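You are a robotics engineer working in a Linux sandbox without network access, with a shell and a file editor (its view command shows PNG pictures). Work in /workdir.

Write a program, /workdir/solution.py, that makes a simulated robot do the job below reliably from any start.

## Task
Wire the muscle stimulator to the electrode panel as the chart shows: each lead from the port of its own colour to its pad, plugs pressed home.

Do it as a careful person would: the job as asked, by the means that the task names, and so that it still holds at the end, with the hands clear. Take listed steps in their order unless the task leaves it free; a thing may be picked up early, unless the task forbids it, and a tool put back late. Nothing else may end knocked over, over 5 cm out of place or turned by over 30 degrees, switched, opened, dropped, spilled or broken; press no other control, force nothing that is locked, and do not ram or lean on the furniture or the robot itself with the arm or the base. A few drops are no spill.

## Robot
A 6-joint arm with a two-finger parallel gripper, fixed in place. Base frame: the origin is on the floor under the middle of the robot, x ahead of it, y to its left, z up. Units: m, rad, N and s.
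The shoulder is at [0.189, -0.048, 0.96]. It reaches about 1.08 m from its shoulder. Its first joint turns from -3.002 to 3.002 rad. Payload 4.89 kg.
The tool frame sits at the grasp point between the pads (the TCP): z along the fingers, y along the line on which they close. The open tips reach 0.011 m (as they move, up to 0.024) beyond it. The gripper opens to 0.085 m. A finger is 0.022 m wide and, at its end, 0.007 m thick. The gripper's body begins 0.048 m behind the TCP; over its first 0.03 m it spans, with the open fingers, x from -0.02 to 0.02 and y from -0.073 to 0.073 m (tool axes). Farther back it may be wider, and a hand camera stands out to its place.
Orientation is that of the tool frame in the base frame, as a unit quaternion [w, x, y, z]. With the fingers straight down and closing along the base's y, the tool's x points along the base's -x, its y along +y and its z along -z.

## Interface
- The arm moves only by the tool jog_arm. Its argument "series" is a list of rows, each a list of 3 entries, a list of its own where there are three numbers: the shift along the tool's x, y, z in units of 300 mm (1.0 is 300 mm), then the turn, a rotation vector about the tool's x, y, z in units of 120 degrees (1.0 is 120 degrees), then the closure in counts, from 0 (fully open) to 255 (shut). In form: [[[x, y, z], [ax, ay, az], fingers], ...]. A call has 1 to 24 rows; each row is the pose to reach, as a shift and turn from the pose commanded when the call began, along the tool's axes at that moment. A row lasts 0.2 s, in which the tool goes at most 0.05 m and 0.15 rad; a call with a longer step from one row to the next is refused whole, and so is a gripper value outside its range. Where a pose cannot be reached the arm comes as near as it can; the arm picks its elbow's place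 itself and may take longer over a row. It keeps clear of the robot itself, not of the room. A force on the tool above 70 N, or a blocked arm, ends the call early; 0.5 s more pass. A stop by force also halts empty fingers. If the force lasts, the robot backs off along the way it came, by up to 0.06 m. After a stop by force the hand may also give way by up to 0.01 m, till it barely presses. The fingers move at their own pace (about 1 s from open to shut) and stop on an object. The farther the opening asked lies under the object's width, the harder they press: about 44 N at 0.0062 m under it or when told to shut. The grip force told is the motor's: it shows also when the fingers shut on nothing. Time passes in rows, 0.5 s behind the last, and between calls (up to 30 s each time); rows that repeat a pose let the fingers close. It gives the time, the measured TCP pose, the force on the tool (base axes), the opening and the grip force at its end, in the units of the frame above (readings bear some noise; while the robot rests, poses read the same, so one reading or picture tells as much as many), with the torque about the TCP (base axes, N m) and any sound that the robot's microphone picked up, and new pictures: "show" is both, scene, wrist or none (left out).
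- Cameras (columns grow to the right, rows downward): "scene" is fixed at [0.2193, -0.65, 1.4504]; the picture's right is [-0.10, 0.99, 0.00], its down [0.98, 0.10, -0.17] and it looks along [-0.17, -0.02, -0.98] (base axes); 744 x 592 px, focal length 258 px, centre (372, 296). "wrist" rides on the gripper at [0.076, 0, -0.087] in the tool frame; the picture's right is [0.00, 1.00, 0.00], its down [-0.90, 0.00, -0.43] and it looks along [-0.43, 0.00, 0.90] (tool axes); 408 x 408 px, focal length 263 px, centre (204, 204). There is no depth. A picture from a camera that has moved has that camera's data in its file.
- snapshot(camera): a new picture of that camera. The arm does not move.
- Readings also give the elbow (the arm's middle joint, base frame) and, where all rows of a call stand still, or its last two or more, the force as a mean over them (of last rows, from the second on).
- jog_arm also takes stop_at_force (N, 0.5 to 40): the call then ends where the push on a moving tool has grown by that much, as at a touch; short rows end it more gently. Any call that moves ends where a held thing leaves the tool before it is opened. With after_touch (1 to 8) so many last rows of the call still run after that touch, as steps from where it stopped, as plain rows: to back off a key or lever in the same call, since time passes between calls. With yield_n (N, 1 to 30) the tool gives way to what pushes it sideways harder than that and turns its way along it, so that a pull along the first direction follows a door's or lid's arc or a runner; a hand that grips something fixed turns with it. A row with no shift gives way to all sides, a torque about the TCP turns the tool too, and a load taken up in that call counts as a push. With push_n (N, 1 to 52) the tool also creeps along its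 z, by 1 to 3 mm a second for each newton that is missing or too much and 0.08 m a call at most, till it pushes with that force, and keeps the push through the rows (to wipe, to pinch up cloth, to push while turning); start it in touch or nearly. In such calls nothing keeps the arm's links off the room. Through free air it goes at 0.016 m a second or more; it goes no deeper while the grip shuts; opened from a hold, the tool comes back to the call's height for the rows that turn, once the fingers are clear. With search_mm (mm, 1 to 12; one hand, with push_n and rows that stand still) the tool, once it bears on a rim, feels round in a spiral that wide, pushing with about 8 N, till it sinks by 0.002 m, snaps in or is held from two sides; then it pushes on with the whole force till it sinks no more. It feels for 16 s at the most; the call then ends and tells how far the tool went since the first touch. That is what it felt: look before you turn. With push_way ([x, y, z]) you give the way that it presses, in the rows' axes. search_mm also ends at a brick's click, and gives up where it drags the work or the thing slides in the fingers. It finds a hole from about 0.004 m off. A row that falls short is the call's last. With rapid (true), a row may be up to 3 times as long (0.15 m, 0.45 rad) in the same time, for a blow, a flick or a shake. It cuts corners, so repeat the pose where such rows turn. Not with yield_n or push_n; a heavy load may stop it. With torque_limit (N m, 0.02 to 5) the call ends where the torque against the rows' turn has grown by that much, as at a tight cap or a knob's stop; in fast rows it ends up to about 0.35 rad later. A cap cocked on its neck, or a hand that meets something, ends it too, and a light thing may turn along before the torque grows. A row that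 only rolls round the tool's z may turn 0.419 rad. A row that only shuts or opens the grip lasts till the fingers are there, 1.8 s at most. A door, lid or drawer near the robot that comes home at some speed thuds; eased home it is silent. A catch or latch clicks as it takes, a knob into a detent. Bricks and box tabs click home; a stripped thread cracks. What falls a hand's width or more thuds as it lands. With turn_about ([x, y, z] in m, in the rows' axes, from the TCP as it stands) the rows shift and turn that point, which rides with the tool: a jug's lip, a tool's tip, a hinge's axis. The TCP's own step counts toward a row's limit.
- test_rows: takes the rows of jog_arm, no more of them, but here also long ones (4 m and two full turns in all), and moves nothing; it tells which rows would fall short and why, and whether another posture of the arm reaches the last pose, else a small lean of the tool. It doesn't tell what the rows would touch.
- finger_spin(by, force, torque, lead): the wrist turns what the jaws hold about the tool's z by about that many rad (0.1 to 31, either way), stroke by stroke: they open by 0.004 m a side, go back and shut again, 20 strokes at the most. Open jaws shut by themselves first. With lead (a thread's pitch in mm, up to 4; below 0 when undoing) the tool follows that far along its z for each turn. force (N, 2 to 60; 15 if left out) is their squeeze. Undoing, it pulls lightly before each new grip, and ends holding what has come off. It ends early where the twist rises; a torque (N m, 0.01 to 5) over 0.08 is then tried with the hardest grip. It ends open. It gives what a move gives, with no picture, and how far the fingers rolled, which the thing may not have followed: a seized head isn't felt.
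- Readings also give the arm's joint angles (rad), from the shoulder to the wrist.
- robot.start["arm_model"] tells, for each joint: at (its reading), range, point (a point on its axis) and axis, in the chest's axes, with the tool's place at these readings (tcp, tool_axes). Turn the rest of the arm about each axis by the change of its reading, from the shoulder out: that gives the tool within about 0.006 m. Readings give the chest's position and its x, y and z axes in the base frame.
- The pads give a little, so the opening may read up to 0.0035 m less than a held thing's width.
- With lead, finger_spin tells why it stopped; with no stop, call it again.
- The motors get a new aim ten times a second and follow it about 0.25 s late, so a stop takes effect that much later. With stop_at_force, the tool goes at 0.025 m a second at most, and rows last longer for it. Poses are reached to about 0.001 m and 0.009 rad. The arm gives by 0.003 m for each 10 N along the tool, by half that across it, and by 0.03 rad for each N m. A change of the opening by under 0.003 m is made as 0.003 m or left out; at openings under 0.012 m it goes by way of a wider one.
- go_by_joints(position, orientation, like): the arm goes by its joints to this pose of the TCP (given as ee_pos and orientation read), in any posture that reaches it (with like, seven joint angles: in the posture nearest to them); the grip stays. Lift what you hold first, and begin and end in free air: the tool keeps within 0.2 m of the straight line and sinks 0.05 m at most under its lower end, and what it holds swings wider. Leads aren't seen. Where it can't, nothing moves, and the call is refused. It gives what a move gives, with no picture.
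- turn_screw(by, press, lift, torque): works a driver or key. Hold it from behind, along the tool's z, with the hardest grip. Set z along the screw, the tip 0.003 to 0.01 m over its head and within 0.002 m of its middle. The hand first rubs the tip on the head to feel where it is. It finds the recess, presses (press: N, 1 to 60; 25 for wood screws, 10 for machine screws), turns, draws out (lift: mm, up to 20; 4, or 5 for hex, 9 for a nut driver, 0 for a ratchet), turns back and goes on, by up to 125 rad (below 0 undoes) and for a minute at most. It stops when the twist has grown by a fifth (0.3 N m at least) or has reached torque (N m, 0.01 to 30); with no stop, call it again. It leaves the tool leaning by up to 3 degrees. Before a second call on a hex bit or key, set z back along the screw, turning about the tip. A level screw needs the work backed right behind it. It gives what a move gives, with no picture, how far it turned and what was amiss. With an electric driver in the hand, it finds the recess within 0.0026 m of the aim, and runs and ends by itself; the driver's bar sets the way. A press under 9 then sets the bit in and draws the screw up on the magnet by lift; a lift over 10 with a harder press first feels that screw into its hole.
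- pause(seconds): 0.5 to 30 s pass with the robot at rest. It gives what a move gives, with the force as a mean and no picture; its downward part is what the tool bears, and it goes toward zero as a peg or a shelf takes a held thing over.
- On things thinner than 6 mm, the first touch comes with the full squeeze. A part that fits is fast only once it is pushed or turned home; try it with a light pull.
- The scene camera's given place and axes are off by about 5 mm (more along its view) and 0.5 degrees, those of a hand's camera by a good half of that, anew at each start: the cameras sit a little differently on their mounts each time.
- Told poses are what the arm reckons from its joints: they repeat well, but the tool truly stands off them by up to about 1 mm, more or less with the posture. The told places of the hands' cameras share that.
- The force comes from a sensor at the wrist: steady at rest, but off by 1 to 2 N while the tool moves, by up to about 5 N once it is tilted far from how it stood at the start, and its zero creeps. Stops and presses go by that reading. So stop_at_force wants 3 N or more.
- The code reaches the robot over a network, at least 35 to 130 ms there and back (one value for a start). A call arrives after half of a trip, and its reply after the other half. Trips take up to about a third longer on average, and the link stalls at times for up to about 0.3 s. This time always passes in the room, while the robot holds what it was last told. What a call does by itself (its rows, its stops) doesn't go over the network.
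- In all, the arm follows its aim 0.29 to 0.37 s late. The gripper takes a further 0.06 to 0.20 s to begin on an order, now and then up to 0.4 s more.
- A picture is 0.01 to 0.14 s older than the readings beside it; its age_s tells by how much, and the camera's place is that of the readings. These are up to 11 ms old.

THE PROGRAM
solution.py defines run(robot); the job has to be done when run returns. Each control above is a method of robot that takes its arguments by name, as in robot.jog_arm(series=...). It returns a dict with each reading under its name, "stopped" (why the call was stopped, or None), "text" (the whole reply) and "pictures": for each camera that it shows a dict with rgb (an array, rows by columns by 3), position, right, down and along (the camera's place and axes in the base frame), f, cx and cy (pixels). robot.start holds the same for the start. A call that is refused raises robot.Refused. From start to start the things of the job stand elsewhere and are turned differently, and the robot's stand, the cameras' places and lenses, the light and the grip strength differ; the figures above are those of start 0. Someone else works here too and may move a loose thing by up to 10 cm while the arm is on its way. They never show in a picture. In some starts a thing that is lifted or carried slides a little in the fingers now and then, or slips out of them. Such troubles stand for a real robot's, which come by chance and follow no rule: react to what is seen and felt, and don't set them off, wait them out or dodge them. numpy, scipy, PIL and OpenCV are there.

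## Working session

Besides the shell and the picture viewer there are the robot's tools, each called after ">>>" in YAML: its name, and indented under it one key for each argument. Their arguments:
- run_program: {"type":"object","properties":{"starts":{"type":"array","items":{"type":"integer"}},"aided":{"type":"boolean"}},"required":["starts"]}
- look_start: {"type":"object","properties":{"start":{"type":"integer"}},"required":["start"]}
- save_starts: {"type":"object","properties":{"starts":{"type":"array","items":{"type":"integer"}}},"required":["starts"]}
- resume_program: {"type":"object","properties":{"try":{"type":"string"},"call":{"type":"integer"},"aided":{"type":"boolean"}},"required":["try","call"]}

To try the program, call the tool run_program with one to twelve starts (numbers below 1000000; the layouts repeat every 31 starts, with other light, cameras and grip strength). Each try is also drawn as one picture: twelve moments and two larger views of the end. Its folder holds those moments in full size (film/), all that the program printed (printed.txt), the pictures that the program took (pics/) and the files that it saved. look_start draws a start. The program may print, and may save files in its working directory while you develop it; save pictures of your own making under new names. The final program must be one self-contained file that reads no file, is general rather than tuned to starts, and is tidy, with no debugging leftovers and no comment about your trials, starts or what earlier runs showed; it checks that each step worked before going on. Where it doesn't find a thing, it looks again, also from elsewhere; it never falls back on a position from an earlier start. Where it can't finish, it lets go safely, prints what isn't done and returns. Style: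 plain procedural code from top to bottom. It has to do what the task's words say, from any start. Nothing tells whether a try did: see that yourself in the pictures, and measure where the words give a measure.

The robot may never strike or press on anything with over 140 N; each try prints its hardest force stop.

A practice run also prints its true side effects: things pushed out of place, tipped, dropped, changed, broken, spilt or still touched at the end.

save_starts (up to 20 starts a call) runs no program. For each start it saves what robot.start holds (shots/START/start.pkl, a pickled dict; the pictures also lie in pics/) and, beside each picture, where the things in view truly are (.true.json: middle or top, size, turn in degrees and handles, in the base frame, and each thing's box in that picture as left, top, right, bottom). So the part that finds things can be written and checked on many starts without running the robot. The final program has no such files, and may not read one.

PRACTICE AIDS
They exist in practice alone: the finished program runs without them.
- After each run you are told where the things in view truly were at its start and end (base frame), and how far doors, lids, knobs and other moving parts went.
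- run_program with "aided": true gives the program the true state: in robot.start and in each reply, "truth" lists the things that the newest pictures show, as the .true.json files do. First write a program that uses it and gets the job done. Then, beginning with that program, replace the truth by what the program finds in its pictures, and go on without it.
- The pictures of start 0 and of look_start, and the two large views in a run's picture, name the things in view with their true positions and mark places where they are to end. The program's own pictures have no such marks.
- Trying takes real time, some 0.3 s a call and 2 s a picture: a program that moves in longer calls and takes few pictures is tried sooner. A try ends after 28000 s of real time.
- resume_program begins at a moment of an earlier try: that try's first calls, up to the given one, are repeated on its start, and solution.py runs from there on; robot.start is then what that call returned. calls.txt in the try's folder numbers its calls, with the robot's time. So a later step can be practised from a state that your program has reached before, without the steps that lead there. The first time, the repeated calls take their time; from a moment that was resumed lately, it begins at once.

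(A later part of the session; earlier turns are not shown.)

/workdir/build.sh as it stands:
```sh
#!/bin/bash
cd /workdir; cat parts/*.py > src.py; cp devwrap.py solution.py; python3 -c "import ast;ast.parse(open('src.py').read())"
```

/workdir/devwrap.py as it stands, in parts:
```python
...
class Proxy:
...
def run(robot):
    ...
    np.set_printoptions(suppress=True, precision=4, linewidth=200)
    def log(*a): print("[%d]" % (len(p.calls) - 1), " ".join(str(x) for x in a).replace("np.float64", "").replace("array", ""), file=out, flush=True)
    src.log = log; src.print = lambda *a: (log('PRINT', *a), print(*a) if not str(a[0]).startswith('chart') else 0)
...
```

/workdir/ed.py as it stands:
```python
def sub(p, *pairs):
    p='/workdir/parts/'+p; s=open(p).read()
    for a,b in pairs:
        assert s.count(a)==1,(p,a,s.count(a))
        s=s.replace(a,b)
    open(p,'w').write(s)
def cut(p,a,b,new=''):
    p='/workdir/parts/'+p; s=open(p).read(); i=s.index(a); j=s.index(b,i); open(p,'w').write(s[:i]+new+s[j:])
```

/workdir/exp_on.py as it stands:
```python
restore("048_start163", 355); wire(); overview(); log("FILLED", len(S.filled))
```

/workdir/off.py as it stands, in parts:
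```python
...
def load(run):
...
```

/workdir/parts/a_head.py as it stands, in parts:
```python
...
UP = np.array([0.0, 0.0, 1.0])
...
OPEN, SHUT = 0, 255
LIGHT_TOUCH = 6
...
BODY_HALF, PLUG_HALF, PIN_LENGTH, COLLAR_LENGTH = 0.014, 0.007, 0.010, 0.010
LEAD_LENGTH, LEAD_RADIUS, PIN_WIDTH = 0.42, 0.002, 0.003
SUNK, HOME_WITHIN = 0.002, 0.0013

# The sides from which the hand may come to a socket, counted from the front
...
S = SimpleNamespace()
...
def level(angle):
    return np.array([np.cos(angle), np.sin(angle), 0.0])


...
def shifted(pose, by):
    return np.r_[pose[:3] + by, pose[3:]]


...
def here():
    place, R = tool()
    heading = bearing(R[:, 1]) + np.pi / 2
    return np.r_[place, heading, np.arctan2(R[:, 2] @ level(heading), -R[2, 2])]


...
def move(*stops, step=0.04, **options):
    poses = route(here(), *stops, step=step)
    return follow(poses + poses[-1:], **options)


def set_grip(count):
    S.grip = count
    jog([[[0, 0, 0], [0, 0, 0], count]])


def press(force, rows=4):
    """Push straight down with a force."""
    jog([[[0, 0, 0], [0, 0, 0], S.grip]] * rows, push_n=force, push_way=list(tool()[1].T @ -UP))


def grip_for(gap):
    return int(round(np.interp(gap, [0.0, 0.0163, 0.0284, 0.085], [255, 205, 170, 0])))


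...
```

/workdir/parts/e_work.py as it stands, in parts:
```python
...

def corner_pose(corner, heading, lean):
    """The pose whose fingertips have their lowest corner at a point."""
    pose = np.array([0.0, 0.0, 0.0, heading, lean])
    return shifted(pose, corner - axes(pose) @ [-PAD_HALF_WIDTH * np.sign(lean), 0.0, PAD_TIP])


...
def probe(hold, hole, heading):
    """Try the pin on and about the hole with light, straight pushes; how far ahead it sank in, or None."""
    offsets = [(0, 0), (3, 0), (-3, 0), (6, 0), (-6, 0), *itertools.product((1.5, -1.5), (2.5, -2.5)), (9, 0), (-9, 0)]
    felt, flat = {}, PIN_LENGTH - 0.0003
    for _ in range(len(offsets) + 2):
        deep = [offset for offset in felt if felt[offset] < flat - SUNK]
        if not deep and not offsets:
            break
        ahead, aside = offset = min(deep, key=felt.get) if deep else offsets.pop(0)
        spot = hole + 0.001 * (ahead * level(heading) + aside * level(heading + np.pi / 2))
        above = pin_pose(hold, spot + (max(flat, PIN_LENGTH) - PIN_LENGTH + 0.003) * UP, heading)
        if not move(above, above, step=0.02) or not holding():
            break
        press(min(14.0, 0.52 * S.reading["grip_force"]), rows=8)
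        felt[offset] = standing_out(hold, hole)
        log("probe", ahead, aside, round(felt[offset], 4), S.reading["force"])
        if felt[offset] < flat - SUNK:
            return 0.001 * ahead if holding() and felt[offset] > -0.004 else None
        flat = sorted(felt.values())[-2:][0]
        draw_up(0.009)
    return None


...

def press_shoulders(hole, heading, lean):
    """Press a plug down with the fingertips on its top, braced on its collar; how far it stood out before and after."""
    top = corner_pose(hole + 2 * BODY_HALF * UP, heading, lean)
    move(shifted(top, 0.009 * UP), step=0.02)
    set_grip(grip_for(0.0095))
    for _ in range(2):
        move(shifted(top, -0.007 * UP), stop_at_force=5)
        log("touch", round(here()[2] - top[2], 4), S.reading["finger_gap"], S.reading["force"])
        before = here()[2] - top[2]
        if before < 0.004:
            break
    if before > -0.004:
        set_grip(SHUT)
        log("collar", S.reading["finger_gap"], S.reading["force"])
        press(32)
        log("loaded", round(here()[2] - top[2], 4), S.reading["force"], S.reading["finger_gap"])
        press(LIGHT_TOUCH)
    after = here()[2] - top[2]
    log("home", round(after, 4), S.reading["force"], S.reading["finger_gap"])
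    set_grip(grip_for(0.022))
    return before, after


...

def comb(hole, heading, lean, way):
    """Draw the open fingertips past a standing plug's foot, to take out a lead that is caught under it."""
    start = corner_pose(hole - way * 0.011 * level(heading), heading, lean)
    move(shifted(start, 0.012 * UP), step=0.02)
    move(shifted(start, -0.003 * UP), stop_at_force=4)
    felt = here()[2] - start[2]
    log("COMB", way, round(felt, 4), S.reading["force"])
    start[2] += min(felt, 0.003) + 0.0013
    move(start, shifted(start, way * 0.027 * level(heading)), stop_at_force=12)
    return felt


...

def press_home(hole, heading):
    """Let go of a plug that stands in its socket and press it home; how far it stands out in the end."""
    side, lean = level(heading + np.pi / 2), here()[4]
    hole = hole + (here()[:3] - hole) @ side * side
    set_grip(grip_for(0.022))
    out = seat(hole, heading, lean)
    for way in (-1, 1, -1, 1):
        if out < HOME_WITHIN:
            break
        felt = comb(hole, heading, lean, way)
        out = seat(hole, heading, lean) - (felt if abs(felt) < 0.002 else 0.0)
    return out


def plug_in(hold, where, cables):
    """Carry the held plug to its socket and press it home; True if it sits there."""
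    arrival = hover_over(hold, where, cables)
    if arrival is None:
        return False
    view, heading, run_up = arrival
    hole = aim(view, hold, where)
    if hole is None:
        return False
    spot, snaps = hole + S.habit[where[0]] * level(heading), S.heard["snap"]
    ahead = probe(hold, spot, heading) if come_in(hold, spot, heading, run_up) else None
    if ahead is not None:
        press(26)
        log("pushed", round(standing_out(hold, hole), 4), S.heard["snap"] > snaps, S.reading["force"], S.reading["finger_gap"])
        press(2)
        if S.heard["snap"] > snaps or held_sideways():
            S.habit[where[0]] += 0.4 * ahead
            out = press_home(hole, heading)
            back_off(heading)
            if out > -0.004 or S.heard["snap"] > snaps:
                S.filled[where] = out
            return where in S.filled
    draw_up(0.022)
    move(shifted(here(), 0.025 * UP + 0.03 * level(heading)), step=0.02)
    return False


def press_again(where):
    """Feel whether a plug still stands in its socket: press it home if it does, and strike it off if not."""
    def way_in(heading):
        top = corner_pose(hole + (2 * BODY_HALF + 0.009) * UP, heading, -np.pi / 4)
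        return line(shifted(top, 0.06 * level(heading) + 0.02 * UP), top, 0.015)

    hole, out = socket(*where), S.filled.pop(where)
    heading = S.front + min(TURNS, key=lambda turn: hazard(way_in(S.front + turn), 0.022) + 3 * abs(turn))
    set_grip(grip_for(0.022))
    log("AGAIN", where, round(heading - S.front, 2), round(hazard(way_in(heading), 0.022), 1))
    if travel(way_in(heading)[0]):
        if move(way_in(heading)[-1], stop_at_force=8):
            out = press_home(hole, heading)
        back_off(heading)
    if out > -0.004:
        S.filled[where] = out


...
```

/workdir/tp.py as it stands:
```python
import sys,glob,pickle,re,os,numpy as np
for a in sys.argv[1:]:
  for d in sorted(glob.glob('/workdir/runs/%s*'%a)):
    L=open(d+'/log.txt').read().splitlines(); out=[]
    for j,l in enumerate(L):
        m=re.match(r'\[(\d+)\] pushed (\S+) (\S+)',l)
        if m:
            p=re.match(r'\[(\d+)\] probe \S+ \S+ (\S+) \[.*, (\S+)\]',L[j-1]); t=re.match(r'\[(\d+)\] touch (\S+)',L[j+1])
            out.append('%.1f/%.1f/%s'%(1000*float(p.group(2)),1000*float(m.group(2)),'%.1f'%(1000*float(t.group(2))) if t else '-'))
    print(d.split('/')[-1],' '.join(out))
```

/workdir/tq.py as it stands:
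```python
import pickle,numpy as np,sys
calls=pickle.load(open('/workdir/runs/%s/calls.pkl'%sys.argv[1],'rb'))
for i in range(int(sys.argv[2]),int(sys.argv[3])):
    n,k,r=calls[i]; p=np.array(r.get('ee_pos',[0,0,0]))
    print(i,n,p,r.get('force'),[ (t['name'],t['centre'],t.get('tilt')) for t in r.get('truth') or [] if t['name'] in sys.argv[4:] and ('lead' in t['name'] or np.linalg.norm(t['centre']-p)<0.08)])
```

```bash
cd /workdir && cp -r parts parts_bak_051 && python3 - <<'EOF'
from ed import *
cut('e_work.py','def press_shoulders(','def comb(','''def touch_top(top):
    """Set the fingertips on a standing plug's top, either side of its collar; how far the plug stands out."""
    set_grip(grip_for(0.022))
    move(shifted(top, 0.009 * UP), step=0.02)
    set_grip(grip_for(0.0095))
    for _ in range(2):
        move(shifted(top, -0.007 * UP), stop_at_force=5)
        log("touch", round(here()[2] - top[2], 4), S.reading["finger_gap"], S.reading["force"])
        if here()[2] < top[2] + DETENT:
            break
    return here()[2] - top[2]


def press_top(out):
    """Press down the plug that the fingertips have touched, if they found one, with them braced on its collar."""
    if out > NO_PLUG:
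        z = here()[2] - out
        set_grip(SHUT)
        press(32)
        log("loaded", round(here()[2] - z, 4), S.reading["force"], S.reading["finger_gap"])
        press(LIGHT_TOUCH)
        log("home", round(here()[2] - z, 4), S.reading["force"], S.reading["finger_gap"])


'''.replace('        z = here()[2] - out\n','        log(None, z := here()[2] - out)\n'))
cut('e_work.py','def press_home(','def plug_in(','''def press_home(hole, heading):
    """Let go of a plug in its socket and press it home, freeing it if it springs back; how far it then stands out."""
    side, lean = level(heading + np.pi / 2), here()[4]
    hole = hole + (here()[:3] - hole) @ side * side
    top = corner_pose(hole + 2 * BODY_HALF * UP, heading, lean)
    out = touch_top(top)
    if out > DETENT:
        press_top(out)
        out = touch_top(top)
    for way in (-1, 1, -1, 1):
        if out < HOME_WITHIN:
            break
        felt = comb(hole, heading, lean, way)
        press_top(touch_top(top))
        out = touch_top(top) - (felt if abs(felt) < 0.002 else 0.0)
    press_top(out)
    set_grip(grip_for(0.022))
    return out


''')
sub('e_work.py',('''heading, lean)
    move(shifted(start, 0.012 * UP), step=0.02)''','''heading, lean)
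    set_grip(grip_for(0.022))
    move(shifted(start, 0.012 * UP), step=0.02)'''),
('if out > -0.004 or S.heard','if out > NO_PLUG or S.heard'),
('''    if out > -0.004:
        S.filled[where] = out''','''    if out > NO_PLUG:
        S.filled[where] = out'''),
('felt[offset] > -0.004 else','felt[offset] > NO_PLUG else'))
sub('a_head.py',('''SUNK, HOME_WITHIN = 0.002, 0.0013
''','''
# How far a pin sinks to count as in its hole; how far a plug stands out before it snaps in, at home, and if it is gone
SUNK, DETENT, HOME_WITHIN, NO_PLUG = 0.002, 0.004, 0.0013, -0.004
'''))
EOF
sed -i 's/def log(\*a): print(/def log(*a): a[0] is None or print(/' devwrap.py; ./build.sh; awk 'length>120' parts/*.py | grep -v 'log('; grep -n 'def log' devwrap.py
```

```text
17:    def log(*a): a[0] is None or print("[%d]" % (len(p.calls) - 1), " ".join(str(x) for x in a).replace("np.float64", "").replace("array", ""), file=out, flush=True)
```

>>> resume_program:
  try: "048_start163"
  call: 355
  aided: true

```text
start 163: the program ran to its end; ended at 650 s after 59 calls; force stops 0; side effects: none; picture: runs/052_start163/film.png
truly, at the start (base frame, m): blue lead middle [0.679, -0.326, 0.743]; blue plug middle [0.911, -0.316, 0.747], turned -155.0 degrees; blue plug middle [0.448, -0.336, 0.747], turned 161.0 degrees; yellow lead middle [0.575, -0.289, 0.743]; yellow plug middle [0.806, -0.304, 0.747], turned 156.0 degrees; yellow plug middle [0.344, -0.273, 0.747], turned 174.0 degrees; green lead middle [0.583, -0.358, 0.743]; green plug middle [0.815, -0.358, 0.747], turned -150.0 degrees; green plug middle [0.351, -0.358, 0.747], turned 167.0 degrees; orange lead middle [0.658, -0.376, 0.743]; orange plug middle [0.89, -0.381, 0.747], turned 159.0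 degrees; orange plug middle [0.427, -0.371, 0.747], turned 177.0 degrees; red lead middle [0.673, -0.437, 0.743]; red plug middle [0.904, -0.464, 0.747], turned 165.0 degrees; red plug middle [0.443, -0.409, 0.747], turned 157.0 degrees
truly, at the end (base frame, m): blue lead middle [0.526, -0.568, 0.858]; blue plug middle [0.69, -0.532, 0.799], turned -83.0 degrees; blue plug middle [0.367, -0.526, 0.786], turned 97.0 degrees; yellow lead middle [0.611, -0.528, 0.801]; yellow plug middle [0.733, -0.525, 0.799], turned -84.0 degrees; yellow plug middle [0.539, -0.559, 0.786], turned 76.0 degrees; green lead middle [0.655, -0.529, 0.842]; green plug middle [0.82, -0.511, 0.799], turned -84.0 degrees; green plug middle [0.528, -0.498, 0.786], turned 96.0 degrees; orange lead middle [0.523, -0.561, 0.804]; orange plug middle [0.647, -0.539, 0.799], turned -84.0 degrees; orange plug middle [0.377, -0.587, 0.786], turned -173.0 degrees; red lead middle [0.61, -0.553, 0.832]; red plug middle [0.777, -0.518, 0.799], turned -83.0 degrees; red plug middle [0.453, -0.542, 0.786], turned 86.0 degrees; muscle stimulator middle [0.735, -0.533, 0.762], turned -171.0 degrees
truly, parts that move: green mailer left inner wall turns from 90 (shut) to 0 (open) degrees: 0 at the start, 0 to 0 on the way, 0 at the end
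```

```bash
cd /workdir && cut -c1-170 runs/052_start163/log.txt | sed -n 14,30p; python3 tq.py 052_start163 24 50 'green plug' 'orange lead'; python3 tp.py 042_start133; grep -n -E 'CHOICE|touch' runs/042_start133/log.txt | sed -n 5,10p;  python3 -c "
import pickle; print(sorted(pickle.load(open('runs/042_start133/states.pkl','rb'))))"
```

```text
[19] hover False slide 0.001 0.14 [-0.0026  0.      0.0246]
[21] swept [-0.0006  0.0007 -0.0003  0.0034 -0.0012] [-1.1, -0.5, -4.2] None
[23] probe 0 0 0.003 [-2.3, -0.6, 13.7]
[24] pushed 0.0003 True [-5.0, 2.1, 22.6] 0.0135
[29] touch 0.0032 0.0088 [-1.5, -0.5, -3.2]
[32] COMB -1 0.0004 [-1.5, -1.3, -3.1]
[37] touch 0.0023 0.0095 [-1.4, -0.4, -3.1]
[39] loaded 0.0008 [0.2, -0.5, 29.8] 0.0073
[40] home 0.0012 [0.2, -0.5, 7.3] 0.0073
[44] touch -0.0005 0.0125 [-1.7, -0.8, -4.1]
[46] loaded -0.0008 [-0.5, -2.8, 29.7] 0.008
[47] home -0.0005 [-0.1, -3.2, 6.3] 0.0075
[52] box 0 (0.69, ([-0.0003,  0.002 ,  0.    ]), (-0.0), [])
[52] box 1 (0.65, ([0., 0., 0.]), (-0.0), [])
[54] check (0, 0) 0.62 0.38
[54] check (0, 1) 0.64 0.36
[54] check (0, 2) 0.64 0.36
24 jog_arm [ 0.5251 -0.4748  0.797 ] [-5.0, 2.1, 22.6] [('green plug', [0.528, -0.498, 0.786], 1), ('orange lead', [0.521, -0.554, 0.803], None)]
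25 jog_arm [ 0.5254 -0.4751  0.7983] [-3.4, 1.2, 5.0] [('green plug', [0.528, -0.498, 0.787], 1), ('orange lead', [0.521, -0.554, 0.803], None)]
26 jog_arm [ 0.5253 -0.475   0.7989] [-1.3, -0.2, -4.0] [('green plug', [0.528, -0.495, 0.788], 6), ('orange lead', [0.521, -0.554, 0.803], None)]
27 jog_arm [ 0.5273 -0.4857  0.8271] [-1.6, -0.5, -4.2] [('green plug', [0.528, -0.495, 0.788], 6), ('orange lead', [0.521, -0.554, 0.803], None)]
28 jog_arm [ 0.5273 -0.4857  0.8271] [-1.7, -0.6, -4.3] [('green plug', [0.528, -0.495, 0.788], 6), ('orange lead', [0.521, -0.554, 0.803], None)]
29 jog_arm [ 0.5271 -0.4853  0.8253] [-1.5, -0.5, -3.2] [('green plug', [0.528, -0.495, 0.788], 6), ('orange lead', [0.521, -0.554, 0.803], None)]
30 jog_arm [ 0.527  -0.4853  0.8252] [-1.4, -0.7, -3.9] [('green plug', [0.528, -0.495, 0.788], 6), ('orange lead', [0.521, -0.554, 0.803], None)]
31 jog_arm [ 0.525  -0.473   0.8066] [-1.0, -1.2, -3.5] [('green plug', [0.528, -0.495, 0.788], 6), ('orange lead', [0.521, -0.554, 0.803], None)]
32 jog_arm [ 0.5253 -0.4729  0.7945] [-1.5, -1.3, -3.1] [('green plug', [0.528, -0.495, 0.788], 6), ('orange lead', [0.521, -0.554, 0.803], None)]
33 jog_arm [ 0.5287 -0.4986  0.796 ] [-1.9, 2.8, -3.6] [('green plug', [0.528, -0.496, 0.788], 6), ('orange lead', [0.523, -0.56, 0.804], None)]
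34 jog_arm [ 0.5288 -0.4989  0.796 ] [-2.0, 2.0, -3.7] [('green plug', [0.528, -0.496, 0.788], 6), ('orange lead', [0.523, -0.56, 0.804], None)]
35 jog_arm [ 0.526  -0.4844  0.8305] [-1.7, -0.9, -3.9] [('green plug', [0.528, -0.496, 0.788], 6), ('orange lead', [0.522, -0.559, 0.804], None)]
36 jog_arm [ 0.526  -0.4844  0.8304] [-1.7, -1.0, -4.1] [('green plug', [0.528, -0.496, 0.788], 6), ('orange lead', [0.522, -0.559, 0.804], None)]
37 jog_arm [ 0.526  -0.4845  0.8244] [-1.4, -0.4, -3.1] [('green plug', [0.528, -0.496, 0.788], 6), ('orange lead', [0.523, -0.559, 0.804], None)]
38 jog_arm [ 0.5262 -0.4844  0.8246] [-0.6, -1.1, -3.3] [('green plug', [0.528, -0.496, 0.788], 6), ('orange lead', [0.523, -0.559, 0.804], None)]
39 jog_arm [ 0.5264 -0.4841  0.8229] [0.2, -0.5, 29.8] [('green plug', [0.528, -0.496, 0.787], 6), ('orange lead', [0.523, -0.559, 0.804], None)]
40 jog_arm [ 0.5265 -0.4852  0.8233] [0.2, -0.5, 7.3] [('green plug', [0.528, -0.496, 0.787], 5), ('orange lead', [0.523, -0.561, 0.804], None)]
41 jog_arm [ 0.5265 -0.4852  0.8233] [-1.7, -0.7, -3.6] [('green plug', [0.528, -0.497, 0.787], 4), ('orange lead', [0.523, -0.561, 0.804], None)]
42 jog_arm [ 0.5264 -0.4834  0.8264] [-1.1, -1.2, -4.0] [('green plug', [0.528, -0.497, 0.787], 4), ('orange lead', [0.523, -0.561, 0.804], None)]
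43 jog_arm [ 0.5263 -0.4834  0.8265] [-1.2, -1.1, -4.0] [('green plug', [0.528, -0.497, 0.787], 4), ('orange lead', [0.523, -0.561, 0.804], None)]
44 jog_arm [ 0.5263 -0.4839  0.8216] [-1.7, -0.8, -4.1] [('green plug', [0.529, -0.497, 0.787], 3), ('orange lead', [0.523, -0.561, 0.804], None)]
45 jog_arm [ 0.5262 -0.4837  0.8227] [-1.1, -0.5, -4.0] [('green plug', [0.528, -0.497, 0.787], 2), ('orange lead', [0.523, -0.561, 0.804], None)]
46 jog_arm [ 0.5263 -0.484   0.8217] [-0.5, -2.8, 29.7] [('green plug', [0.528, -0.498, 0.786], 0), ('orange lead', [0.523, -0.561, 0.804], None)]
47 jog_arm [ 0.5265 -0.4845  0.822 ] [-0.1, -3.2, 6.3] [('green plug', [0.529, -0.498, 0.786], 0), ('orange lead', [0.523, -0.561, 0.804], None)]
48 jog_arm [ 0.5265 -0.4845  0.822 ] [-1.7, -0.6, -4.1] [('green plug', [0.528, -0.498, 0.786], 1), ('orange lead', [0.523, -0.561, 0.804], None)]
49 jog_arm [ 0.5141 -0.385   0.8381] [-1.3, -1.2, -4.3] [('orange lead', [0.523, -0.561, 0.804], None)]
042_start133 4.7/-0.3/0.4 5.4/0.6/0.5 5.3/0.5/0.1 5.9/2.0/1.9 5.5/0.5/0.4 5.4/1.1/0.3 4.9/0.1/0.1 5.7/1.1/0.7 5.6/0.9/0.3 5.6/0.9/-0.1
81:[105] CHOICE 2 (0, 2) (0.785, (0.027), 0.0, 0.0052, (1.5))
90:[129] touch 0.0001 0.0092
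107:[139] CHOICE 2 (1, 0) (0.785, (0.027), 0.0, 0.0022, (0.2))
116:[162] touch 0.0019 0.0103
131:[176] CHOICE 3 (0, 3) (0.785, (0.027), 0.0, 0.0022, (0.0))
144:[204] touch 0.0004 0.0092
[28, 64, 96, 134, 167, 209, 242, 262, 303, 338, 378]
```

```bash
cd /workdir && rm -f exp_on.py faults_on.py; ./build.sh
```

```text
(no output)
```

>>> run_program:
  starts: [169,173,177,179,152,153,154,133,170,171,234,174]
  aided: true

```text
start 169: the program ran to its end; ended at 807 s after 465 calls; force stops 0; side effects: none; picture: runs/053_start169/film.png
truly, at the start (base frame, m): blue lead middle [0.659, -0.395, 0.743]; blue plug middle [0.89, -0.414, 0.747], turned -163.0 degrees; blue plug middle [0.428, -0.375, 0.747], turned 154.0 degrees; yellow lead middle [0.576, -0.367, 0.743]; yellow plug middle [0.808, -0.37, 0.747], turned 159.0 degrees; yellow plug middle [0.345, -0.364, 0.747], turned 177.0 degrees; green lead middle [0.53, -0.446, 0.743]; green plug middle [0.762, -0.447, 0.747], turned -150.0 degrees; green plug middle [0.299, -0.445, 0.747], turned 167.0 degrees; orange lead middle [0.574, -0.495, 0.743]; orange plug middle [0.806, -0.496, 0.747], turned 160.0 degrees; orange plug middle [0.343, -0.495, 0.747], turned 178.0 degrees; red lead middle [0.55, -0.525, 0.743]; red plug middle [0.782, -0.525, 0.747], turned 175.0 degrees; red plug middle [0.318, -0.525, 0.747], turned 166.0 degrees; back electrode panel middle [0.407, -0.638, 0.756], turned -174.0 degrees
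truly, at the end (base frame, m): blue lead middle [0.479, -0.646, 0.859]; blue plug middle [0.646, -0.605, 0.799], turned -85.0 degrees; blue plug middle [0.317, -0.616, 0.786], turned 95.0 degrees; yellow lead middle [0.57, -0.615, 0.807]; yellow plug middle [0.69, -0.602, 0.799], turned -84.0 degrees; yellow plug middle [0.487, -0.661, 0.786], turned 107.0 degrees; green lead middle [0.614, -0.612, 0.838]; green plug middle [0.778, -0.595, 0.799], turned -85.0 degrees; green plug middle [0.48, -0.599, 0.786], turned 95.0 degrees; orange lead middle [0.468, -0.694, 0.859]; orange plug middle [0.602, -0.608, 0.799], turned -85.0 degrees; orange plug middle [0.324, -0.678, 0.786], turned 95.0 degrees; red lead middle [0.566, -0.654, 0.855]; red plug middle [0.734, -0.599, 0.799], turned -86.0 degrees; red plug middle [0.402, -0.638, 0.786], turned 95.0 degrees; back electrode panel middle [0.407, -0.638, 0.756], turned -174.0 degrees
truly, parts that move: green mailer left inner wall turns from 90 (shut) to 0 (open) degrees: 0 at the start, 0 to 0 on the way, 0 at the end

start 173: the program ran to its end; ended at 906 s after 549 calls; force stops 0; side effects: none; picture: runs/053_start173/film.png
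truly, at the start (base frame, m): blue lead middle [0.626, -0.325, 0.744]; blue plug middle [0.855, -0.362, 0.747], turned 160.0 degrees; blue plug middle [0.397, -0.294, 0.747], turned -163.0 degrees; yellow lead middle [0.621, -0.424, 0.743]; yellow plug middle [0.851, -0.402, 0.747], turned 105.0 degrees; yellow plug middle [0.39, -0.447, 0.747], turned 38.0 degrees; green lead middle [0.54, -0.335, 0.743]; green plug middle [0.77, -0.336, 0.747], turned -180.0 degrees; green plug middle [0.31, -0.317, 0.747], turned 164.0 degrees; orange lead middle [0.612, -0.316, 0.744]; orange plug middle [0.836, -0.32, 0.747], turned 166.0 degrees; orange plug middle [0.385, -0.341, 0.747], turned -155.0 degrees; red lead middle [0.543, -0.419, 0.743]; red plug middle [0.771, -0.437, 0.747], turned 165.0 degrees; red plug middle [0.312, -0.429, 0.747], turned 138.0 degrees; back electrode panel middle [0.425, -0.555, 0.756], turned 179.0 degrees
truly, at the end (base frame, m): blue lead middle [0.507, -0.526, 0.833]; blue plug middle [0.644, -0.512, 0.799], turned -63.0 degrees; blue plug middle [0.338, -0.522, 0.786], turned 92.0 degrees; yellow lead middle [0.58, -0.539, 0.818]; yellow plug middle [0.688, -0.512, 0.799], turned -89.0 degrees; yellow plug middle [0.501, -0.588, 0.786], turned 93.0 degrees; green lead middle [0.634, -0.496, 0.808]; green plug middle [0.776, -0.511, 0.799], turned -88.0 degrees; green plug middle [0.502, -0.526, 0.786], turned 104.0 degrees; orange lead middle [0.466, -0.519, 0.801]; orange plug middle [0.6, -0.512, 0.799], turned -90.0 degrees; orange plug middle [0.337, -0.584, 0.786], turned 92.0 degrees; red lead middle [0.576, -0.582, 0.838]; red plug middle [0.731, -0.512, 0.799], turned -88.0 degrees; red plug middle [0.42, -0.555, 0.786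], turned 91.0 degrees; muscle stimulator middle [0.688, -0.52, 0.762], turned -180.0 degrees
truly, parts that move: green mailer left inner wall turns from 90 (shut) to 0 (open) degrees: 0 at the start, 0 to 0 on the way, 0 at the end

start 177: the program ran to its end; ended at 735 s after 432 calls; force stops 0; side effects: none; picture: runs/053_start177/film.png
truly, at the start (base frame, m): blue lead middle [0.602, -0.268, 0.743]; blue plug middle [0.834, -0.269, 0.747], turned -158.0 degrees; blue plug middle [0.37, -0.267, 0.747], turned 158.0 degrees; yellow lead middle [0.527, -0.323, 0.743]; yellow plug middle [0.758, -0.314, 0.747], turned 9.0 degrees; yellow plug middle [0.295, -0.335, 0.747], turned 33.0 degrees; green lead middle [0.624, -0.34, 0.743]; green plug middle [0.855, -0.353, 0.747], turned -175.0 degrees; green plug middle [0.393, -0.335, 0.747], turned -84.0 degrees; orange lead middle [0.687, -0.355, 0.744]; orange plug middle [0.912, -0.299, 0.747], turned 146.0 degrees; orange plug middle [0.461, -0.4, 0.747], turned -140.0 degrees; red lead middle [0.595, -0.423, 0.743]; red plug middle [0.826, -0.417, 0.747], turned 174.0 degrees; red plug middle [0.363, -0.43, 0.747], turned 166.0 degrees; green mailer left inner wall middle [0.214, -0.391, 0.741], turned to 0.0 degrees (shut 90.0, open 0.0)
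truly, at the end (base frame, m): blue lead middle [0.53, -0.543, 0.852]; blue plug middle [0.696, -0.496, 0.799], turned -89.0 degrees; blue plug middle [0.376, -0.51, 0.786], turned 90.0 degrees; yellow lead middle [0.617, -0.549, 0.816]; yellow plug middle [0.74, -0.499, 0.799], turned -90.0 degrees; yellow plug middle [0.539, -0.576, 0.786], turned 12.0 degrees; green lead middle [0.673, -0.506, 0.82]; green plug middle [0.828, -0.505, 0.799], turned -90.0 degrees; green plug middle [0.54, -0.514, 0.786], turned 88.0 degrees; orange lead middle [0.537, -0.574, 0.813]; orange plug middle [0.652, -0.493, 0.799], turned -132.0 degrees; orange plug middle [0.375, -0.571, 0.786], turned 180.0 degrees; red lead middle [0.616, -0.561, 0.845]; red plug middle [0.784, -0.502, 0.799], turned -90.0 degrees; red plug middle [0.458, -0.542, 0.786], turned 1.0 degrees; muscle stimulator middle [0.739, -0.507, 0.762], turned 176.0 degrees
truly, parts that move: green mailer left inner wall turns from 90 (shut) to 0 (open) degrees: 0 at the start, 0 to 0 on the way, 0 at the end

start 179: the program ran to its end; ended at 699 s after 418 calls; force stops 0; side effects: none; picture: runs/053_start179/film.png
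truly, at the start (base frame, m): blue lead middle [0.57, -0.294, 0.743]; blue plug middle [0.802, -0.287, 0.747], turned -156.0 degrees; blue plug middle [0.339, -0.3, 0.747], turned 160.0 degrees; yellow lead middle [0.663, -0.269, 0.743]; yellow plug middle [0.895, -0.271, 0.747], turned 160.0 degrees; yellow plug middle [0.432, -0.267, 0.747], turned 178.0 degrees; green lead middle [0.719, -0.333, 0.743]; green plug middle [0.949, -0.309, 0.747], turned -30.0 degrees; green plug middle [0.488, -0.338, 0.747], turned 10.0 degrees; orange lead middle [0.617, -0.378, 0.743]; orange plug middle [0.848, -0.393, 0.747], turned 156.0 degrees; orange plug middle [0.386, -0.362, 0.747], turned 174.0 degrees; red lead middle [0.67, -0.422, 0.743]; red plug middle [0.901, -0.432, 0.747], turned 169.0 degrees; red plug middle [0.438, -0.412, 0.747], turned 161.0 degrees; green mailer left inner wall middle [0.264, -0.391, 0.741], turned to 0.0 degrees (shut 90.0, open 0.0)
truly, at the end (base frame, m): blue lead middle [0.579, -0.547, 0.854]; blue plug middle [0.749, -0.499, 0.799], turned -87.0 degrees; blue plug middle [0.429, -0.526, 0.786], turned 5.0 degrees; yellow lead middle [0.67, -0.544, 0.811]; yellow plug middle [0.793, -0.503, 0.799], turned -87.0 degrees; yellow plug middle [0.6, -0.565, 0.786], turned 23.0 degrees; green lead middle [0.725, -0.503, 0.822]; green plug middle [0.881, -0.51, 0.799], turned -87.0 degrees; green plug middle [0.592, -0.503, 0.786], turned 92.0 degrees; orange lead middle [0.581, -0.599, 0.833]; orange plug middle [0.705, -0.496, 0.799], turned -86.0 degrees; orange plug middle [0.438, -0.588, 0.786], turned 94.0 degrees; red lead middle [0.674, -0.569, 0.848]; red plug middle [0.837, -0.506, 0.799], turned -87.0 degrees; red plug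 middle [0.515, -0.546, 0.786], turned 93.0 degrees; back electrode panel middle [0.52, -0.545, 0.756], turned -172.0 degrees
truly, parts that move: green mailer left inner wall turns from 90 (shut) to 0 (open) degrees: 0 at the start, 0 to 0 on the way, 0 at the end

start 152: the program ran to its end; ended at 782 s after 459 calls; force stops 0; side effects: none; picture: runs/053_start152/film.png
truly, at the start (base frame, m): blue lead middle [0.679, -0.308, 0.743]; blue plug middle [0.911, -0.319, 0.747], turned -91.0 degrees; blue plug middle [0.448, -0.297, 0.747], turned 98.0 degrees; yellow lead middle [0.598, -0.317, 0.744]; yellow plug middle [0.83, -0.303, 0.747], turned -168.0 degrees; yellow plug middle [0.367, -0.324, 0.747], turned 122.0 degrees; green lead middle [0.6, -0.355, 0.743]; green plug middle [0.832, -0.355, 0.747], turned -154.0 degrees; green plug middle [0.368, -0.355, 0.747], turned 169.0 degrees; orange lead middle [0.526, -0.441, 0.744]; orange plug middle [0.753, -0.401, 0.747], turned 140.0 degrees; orange plug middle [0.299, -0.449, 0.747], turned -125.0 degrees; red lead middle [0.64, -0.432, 0.743]; red plug middle [0.871, -0.432, 0.747], turned -119.0 degrees; red plug middle [0.41, -0.418, 0.747], turned -97.0 degrees; green mailer left inner wall middle [0.214, -0.391, 0.741], turned to 0.0 degrees (shut 90.0, open 0.0)
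truly, at the end (base frame, m): blue lead middle [0.531, -0.56, 0.85]; blue plug middle [0.687, -0.496, 0.799], turned -85.0 degrees; blue plug middle [0.373, -0.54, 0.786], turned 96.0 degrees; yellow lead middle [0.611, -0.527, 0.815]; yellow plug middle [0.731, -0.497, 0.799], turned -85.0 degrees; yellow plug middle [0.543, -0.583, 0.786], turned 107.0 degrees; green lead middle [0.668, -0.496, 0.821]; green plug middle [0.819, -0.499, 0.799], turned -84.0 degrees; green plug middle [0.536, -0.521, 0.786], turned 96.0 degrees; orange lead middle [0.522, -0.603, 0.847]; orange plug middle [0.643, -0.495, 0.799], turned -85.0 degrees; orange plug middle [0.38, -0.602, 0.786], turned 96.0 degrees; red lead middle [0.618, -0.575, 0.842]; red plug middle [0.775, -0.498, 0.799], turned -84.0 degrees; red plug middle [0.458, -0.562, 0.786], turned 82.0 degrees; muscle stimulator middle [0.731, -0.505, 0.762], turned 179.0 degrees
truly, parts that move: green mailer left inner wall turns from 90 (shut) to 0 (open) degrees: 0 at the start, 0 to 0 on the way, 0 at the end

start 153: the program ran to its end; ended at 689 s after 426 calls; force stops 0; side effects: none; picture: runs/053_start153/film.png
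truly, at the start (base frame, m): blue lead middle [0.616, -0.324, 0.743]; blue plug middle [0.848, -0.327, 0.747], turned -159.0 degrees; blue plug middle [0.384, -0.319, 0.747], turned 158.0 degrees; yellow lead middle [0.565, -0.367, 0.743]; yellow plug middle [0.797, -0.374, 0.747], turned 158.0 degrees; yellow plug middle [0.333, -0.359, 0.747], turned 176.0 degrees; green lead middle [0.667, -0.395, 0.743]; green plug middle [0.898, -0.377, 0.747], turned -146.0 degrees; green plug middle [0.436, -0.413, 0.747], turned 172.0 degrees; orange lead middle [0.692, -0.433, 0.743]; orange plug middle [0.923, -0.42, 0.747], turned 163.0 degrees; orange plug middle [0.461, -0.445, 0.747], turned -179.0 degrees; red lead middle [0.652, -0.482, 0.743]; red plug middle [0.882, -0.458, 0.747], turned 178.0 degrees; red plug middle [0.421, -0.507, 0.747], turned 170.0 degrees; green mailer left inner wall middle [0.214, -0.441, 0.741], turned to 0.0 degrees (shut 90.0, open 0.0)
truly, at the end (base frame, m): blue lead middle [0.544, -0.604, 0.858]; blue plug middle [0.706, -0.554, 0.799], turned -87.0 degrees; blue plug middle [0.393, -0.569, 0.786], turned 95.0 degrees; yellow lead middle [0.625, -0.593, 0.806]; yellow plug middle [0.75, -0.549, 0.799], turned -87.0 degrees; yellow plug middle [0.553, -0.641, 0.786], turned 106.0 degrees; green lead middle [0.687, -0.546, 0.818]; green plug middle [0.837, -0.539, 0.799], turned -87.0 degrees; green plug middle [0.556, -0.579, 0.786], turned 93.0 degrees; orange lead middle [0.551, -0.647, 0.825]; orange plug middle [0.663, -0.558, 0.799], turned -86.0 degrees; orange plug middle [0.389, -0.631, 0.786], turned -176.0 degrees; red lead middle [0.634, -0.614, 0.856]; red plug middle [0.794, -0.544, 0.799], turned -86.0 degrees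; red plug middle [0.473, -0.605, 0.786], turned 93.0 degrees; back electrode panel middle [0.478, -0.605, 0.756], turned 176.0 degrees
truly, parts that move: green mailer left inner wall turns from 90 (shut) to 0 (open) degrees: 0 at the start, 0 to 0 on the way, 0 at the end

start 154: the program ran to its end; ended at 711 s after 423 calls; force stops 0; side effects: none; picture: runs/053_start154/film.png
truly, at the start (base frame, m): blue lead middle [0.729, -0.335, 0.743]; blue plug middle [0.957, -0.317, 0.747], turned -144.0 degrees; blue plug middle [0.504, -0.379, 0.747], turned 125.0 degrees; yellow lead middle [0.63, -0.333, 0.744]; yellow plug middle [0.845, -0.414, 0.747], turned -158.0 degrees; yellow plug middle [0.403, -0.301, 0.747], turned 80.0 degrees; green lead middle [0.635, -0.353, 0.743]; green plug middle [0.866, -0.361, 0.747], turned 166.0 degrees; green plug middle [0.404, -0.343, 0.747], turned 166.0 degrees; orange lead middle [0.648, -0.395, 0.743]; orange plug middle [0.88, -0.394, 0.747], turned 72.0 degrees; orange plug middle [0.416, -0.394, 0.747], turned 50.0 degrees; red lead middle [0.655, -0.437, 0.743]; red plug middle [0.887, -0.44, 0.747], turned 171.0 degrees; red plug middle [0.423, -0.434, 0.747], turned 163.0 degrees; green mailer left inner wall middle [0.264, -0.391, 0.741], turned to 0.0 degrees (shut 90.0, open 0.0)
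truly, at the end (base frame, m): blue lead middle [0.586, -0.544, 0.855]; blue plug middle [0.75, -0.511, 0.799], turned -94.0 degrees; blue plug middle [0.43, -0.494, 0.786], turned 87.0 degrees; yellow lead middle [0.661, -0.554, 0.805]; yellow plug middle [0.794, -0.515, 0.799], turned -93.0 degrees; yellow plug middle [0.583, -0.581, 0.786], turned 131.0 degrees; green lead middle [0.726, -0.519, 0.821]; green plug middle [0.881, -0.525, 0.799], turned -94.0 degrees; green plug middle [0.592, -0.519, 0.786], turned 86.0 degrees; orange lead middle [0.554, -0.574, 0.835]; orange plug middle [0.706, -0.506, 0.799], turned -94.0 degrees; orange plug middle [0.421, -0.556, 0.786], turned 86.0 degrees; red lead middle [0.665, -0.565, 0.85]; red plug middle [0.838, -0.52, 0.799], turned -95.0 degrees; red plug middle [0.507, -0.538, 0.786], turned -3.0 degrees; back electrode panel middle [0.512, -0.538, 0.756], turned 171.0 degrees
truly, parts that move: green mailer left inner wall turns from 90 (shut) to 0 (open) degrees: 0 at the start, 0 to 0 on the way, 0 at the end

start 133: the program ran to its end; ended at 749 s after 471 calls; force stops 0; side effects: none; picture: runs/053_start133/film.png
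truly, at the start (base frame, m): blue lead middle [0.567, -0.355, 0.743]; blue plug middle [0.799, -0.363, 0.747], turned -160.0 degrees; blue plug middle [0.336, -0.347, 0.747], turned 157.0 degrees; yellow lead middle [0.43, -0.376, 0.743]; yellow plug middle [0.662, -0.379, 0.747], turned 159.0 degrees; yellow plug middle [0.199, -0.372, 0.747], turned 177.0 degrees; green lead middle [0.594, -0.437, 0.743]; green plug middle [0.822, -0.41, 0.747], turned -145.0 degrees; green plug middle [0.367, -0.455, 0.747], turned -118.0 degrees; orange lead middle [0.51, -0.452, 0.744]; orange plug middle [0.735, -0.432, 0.747], turned 121.0 degrees; orange plug middle [0.28, -0.445, 0.747], turned -143.0 degrees; red lead middle [0.5, -0.475, 0.743]; red plug middle [0.732, -0.475, 0.747], turned 149.0 degrees; red plug middle [0.268, -0.475, 0.747], turned 157.0 degrees; back electrode panel middle [0.364, -0.575, 0.756], turned 175.0 degrees
truly, at the end (base frame, m): blue lead middle [0.43, -0.587, 0.856]; blue plug middle [0.594, -0.551, 0.799], turned -89.0 degrees; blue plug middle [0.28, -0.537, 0.786], turned 91.0 degrees; yellow lead middle [0.504, -0.563, 0.805]; yellow plug middle [0.638, -0.547, 0.799], turned -90.0 degrees; yellow plug middle [0.438, -0.612, 0.786], turned 137.0 degrees; green lead middle [0.581, -0.604, 0.85]; green plug middle [0.725, -0.54, 0.799], turned -89.0 degrees; green plug middle [0.444, -0.551, 0.789], turned 95.0 degrees; orange lead middle [0.417, -0.633, 0.852]; orange plug middle [0.55, -0.555, 0.799], turned -89.0 degrees; orange plug middle [0.274, -0.599, 0.786], turned 91.0 degrees; red lead middle [0.518, -0.602, 0.852]; red plug middle [0.682, -0.544, 0.799], turned -88.0 degrees; red plug middle [0.359, -0.575, 0.786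], turned 78.0 degrees; muscle stimulator middle [0.639, -0.555, 0.762], turned -175.0 degrees

start 170: the program ran to its end; ended at 700 s after 435 calls; force stops 0; side effects: none; picture: runs/053_start170/film.png
truly, at the start (base frame, m): blue lead middle [0.53, -0.33, 0.743]; blue plug middle [0.761, -0.338, 0.747], turned -160.0 degrees; blue plug middle [0.298, -0.322, 0.747], turned 157.0 degrees; yellow lead middle [0.611, -0.362, 0.743]; yellow plug middle [0.843, -0.354, 0.747], turned 162.0 degrees; yellow plug middle [0.38, -0.37, 0.747], turned 180.0 degrees; green lead middle [0.524, -0.396, 0.743]; green plug middle [0.755, -0.408, 0.747], turned -153.0 degrees; green plug middle [0.293, -0.384, 0.747], turned 164.0 degrees; orange lead middle [0.512, -0.438, 0.743]; orange plug middle [0.744, -0.442, 0.747], turned 159.0 degrees; orange plug middle [0.281, -0.433, 0.747], turned 177.0 degrees; red lead middle [0.45, -0.481, 0.743]; red plug middle [0.681, -0.485, 0.747], turned 171.0 degrees; red plug middle [0.218, -0.477, 0.747], turned 163.0 degrees; green mailer left inner wall middle [0.114, -0.441, 0.741], turned to 0.0 degrees (shut 90.0, open 0.0)
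truly, at the end (base frame, m): blue lead middle [0.427, -0.61, 0.861]; blue plug middle [0.594, -0.567, 0.799], turned -84.0 degrees; blue plug middle [0.272, -0.578, 0.786], turned 97.0 degrees; yellow lead middle [0.541, -0.657, 0.857]; yellow plug middle [0.638, -0.562, 0.799], turned -83.0 degrees; yellow plug middle [0.444, -0.613, 0.786], turned 97.0 degrees; green lead middle [0.562, -0.572, 0.84]; green plug middle [0.725, -0.553, 0.799], turned -83.0 degrees; green plug middle [0.434, -0.552, 0.786], turned 97.0 degrees; orange lead middle [0.421, -0.657, 0.863]; orange plug middle [0.55, -0.572, 0.799], turned -84.0 degrees; orange plug middle [0.282, -0.639, 0.786], turned 97.0 degrees; red lead middle [0.517, -0.614, 0.859]; red plug middle [0.682, -0.558, 0.799], turned -83.0 degrees; red plug middle [0.358, -0.596, 0.786], turned 86.0 degrees; muscle stimulator middle [0.639, -0.57, 0.762], turned -174.0 degrees
truly, parts that move: green mailer left inner wall turns from 90 (shut) to 0 (open) degrees: 0 at the start, 0 to 0 on the way, 0 at the end

start 171: the program ran to its end; ended at 644 s after 397 calls; force stops 0; side effects: none; picture: runs/053_start171/film.png
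truly, at the start (base frame, m): blue lead middle [0.342, -0.424, 0.744]; blue plug middle [0.342, -0.193, 0.747], turned -86.0 degrees; blue plug middle [0.312, -0.653, 0.747], turned -144.0 degrees; yellow lead middle [0.398, -0.581, 0.744]; yellow plug middle [0.451, -0.356, 0.747], turned 170.0 degrees; yellow plug middle [0.339, -0.805, 0.747], turned -142.0 degrees; green lead middle [0.332, -0.508, 0.743]; green plug middle [0.336, -0.277, 0.747], turned -65.0 degrees; green plug middle [0.33, -0.74, 0.747], turned -92.0 degrees; orange lead middle [0.373, -0.498, 0.743]; orange plug middle [0.376, -0.266, 0.747], turned -102.0 degrees; orange plug middle [0.371, -0.73, 0.747], turned -88.0 degrees; red lead middle [0.406, -0.541, 0.743]; red plug middle [0.411, -0.313, 0.747], turned -56.0 degrees; red plug middle [0.403, -0.771, 0.747], turned -131.0 degrees; muscle stimulator middle [0.545, -0.357, 0.762], turned -89.0 degrees
truly, at the end (base frame, m): blue lead middle [0.55, -0.574, 0.858]; blue plug middle [0.538, -0.401, 0.799], turned -2.0 degrees; blue plug middle [0.497, -0.73, 0.786], turned 179.0 degrees; yellow lead middle [0.62, -0.472, 0.85]; yellow plug middle [0.537, -0.357, 0.799], turned -1.0 degrees; yellow plug middle [0.566, -0.568, 0.786], turned 179.0 degrees; green lead middle [0.538, -0.438, 0.846]; green plug middle [0.535, -0.269, 0.799], turned -1.0 degrees; green plug middle [0.504, -0.566, 0.786], turned 179.0 degrees; orange lead middle [0.6, -0.593, 0.858]; orange plug middle [0.539, -0.445, 0.799], turned -2.0 degrees; orange plug middle [0.559, -0.732, 0.786], turned 178.0 degrees; red lead middle [0.568, -0.487, 0.855]; red plug middle [0.536, -0.313, 0.799], turned -2.0 degrees; red plug middle [0.531, -0.649, 0.786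], turned 167.0 degrees; wiring chart middle [0.735, -0.426, 0.873], turned -85.0 degrees
truly, parts that move: green mailer left inner wall turns from 90 (shut) to 0 (open) degrees: 0 at the start, 0 to 0 on the way, 0 at the end

start 234: the program ran to its end; ended at 741 s after 452 calls; force stops 0; side effects: none; picture: runs/053_start234/film.png
truly, at the start (base frame, m): blue lead middle [0.633, -0.366, 0.744]; blue plug middle [0.855, -0.422, 0.747], turned 111.0 degrees; blue plug middle [0.413, -0.337, 0.747], turned 130.0 degrees; yellow lead middle [0.616, -0.367, 0.744]; yellow plug middle [0.846, -0.379, 0.747], turned -91.0 degrees; yellow plug middle [0.386, -0.373, 0.747], turned 112.0 degrees; green lead middle [0.533, -0.392, 0.744]; green plug middle [0.765, -0.388, 0.747], turned -175.0 degrees; green plug middle [0.302, -0.391, 0.747], turned 177.0 degrees; orange lead middle [0.615, -0.377, 0.744]; orange plug middle [0.841, -0.331, 0.747], turned 122.0 degrees; orange plug middle [0.389, -0.428, 0.747], turned -81.0 degrees; red lead middle [0.521, -0.445, 0.743]; red plug middle [0.752, -0.457, 0.747], turned 171.0 degrees; red plug middle [0.289, -0.432, 0.747], turned -169.0 degrees; back electrode panel middle [0.408, -0.59, 0.756], turned -177.0 degrees
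truly, at the end (base frame, m): blue lead middle [0.498, -0.573, 0.818]; blue plug middle [0.638, -0.604, 0.799], turned -93.0 degrees; blue plug middle [0.32, -0.564, 0.787], turned 176.0 degrees; yellow lead middle [0.541, -0.582, 0.811]; yellow plug middle [0.682, -0.609, 0.799], turned -93.0 degrees; yellow plug middle [0.487, -0.617, 0.786], turned 133.0 degrees; green lead middle [0.612, -0.638, 0.817]; green plug middle [0.769, -0.618, 0.799], turned -92.0 degrees; green plug middle [0.484, -0.555, 0.786], turned -3.0 degrees; orange lead middle [0.466, -0.582, 0.804]; orange plug middle [0.594, -0.6, 0.799], turned -127.0 degrees; orange plug middle [0.323, -0.625, 0.786], turned 179.0 degrees; red lead middle [0.559, -0.645, 0.811]; red plug middle [0.726, -0.614, 0.799], turned -92.0 degrees; red plug middle [0.403, -0.591, 0.786], turned 87.0 degrees; muscle stimulator middle [0.681, -0.617, 0.762], turned 174.0 degrees

start 174: the program ran to its end; ended at 775 s after 451 calls; force stops 0; side effects: none; picture: runs/053_start174/film.png
truly, at the start (base frame, m): blue lead middle [0.526, -0.271, 0.743]; blue plug middle [0.758, -0.28, 0.747], turned -160.0 degrees; blue plug middle [0.295, -0.261, 0.747], turned 156.0 degrees; yellow lead middle [0.455, -0.321, 0.743]; yellow plug middle [0.686, -0.324, 0.747], turned 159.0 degrees; yellow plug middle [0.223, -0.318, 0.747], turned 177.0 degrees; green lead middle [0.596, -0.35, 0.743]; green plug middle [0.827, -0.365, 0.747], turned -154.0 degrees; green plug middle [0.365, -0.334, 0.747], turned 164.0 degrees; orange lead middle [0.476, -0.384, 0.743]; orange plug middle [0.707, -0.391, 0.747], turned 158.0 degrees; orange plug middle [0.244, -0.376, 0.747], turned 176.0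 degrees; red lead middle [0.449, -0.416, 0.743]; red plug middle [0.68, -0.421, 0.747], turned 171.0 degrees; red plug middle [0.217, -0.411, 0.747], turned 163.0 degrees
truly, at the end (base frame, m): blue lead middle [0.421, -0.584, 0.853]; blue plug middle [0.596, -0.566, 0.799], turned -84.0 degrees; blue plug middle [0.272, -0.539, 0.786], turned 6.0 degrees; yellow lead middle [0.515, -0.578, 0.813]; yellow plug middle [0.64, -0.559, 0.8], turned -86.0 degrees; yellow plug middle [0.444, -0.573, 0.786], turned 4.0 degrees; green lead middle [0.569, -0.581, 0.85]; green plug middle [0.727, -0.545, 0.799], turned -85.0 degrees; green plug middle [0.434, -0.512, 0.786], turned 96.0 degrees; orange lead middle [0.413, -0.643, 0.853]; orange plug middle [0.553, -0.573, 0.799], turned -85.0 degrees; orange plug middle [0.282, -0.6, 0.786], turned 95.0 degrees; red lead middle [0.516, -0.598, 0.849]; red plug middle [0.683, -0.552, 0.799], turned -84.0 degrees; red plug middle [0.358, -0.556, 0.786], turned 85.0 degrees; muscle stimulator middle [0.641, -0.567, 0.762], turned -171.0 degrees
truly, parts that move: green mailer left inner wall turns from 90 (shut) to 0 (open) degrees: 0 at the start, 0 to 0 on the way, 0 at the end
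```

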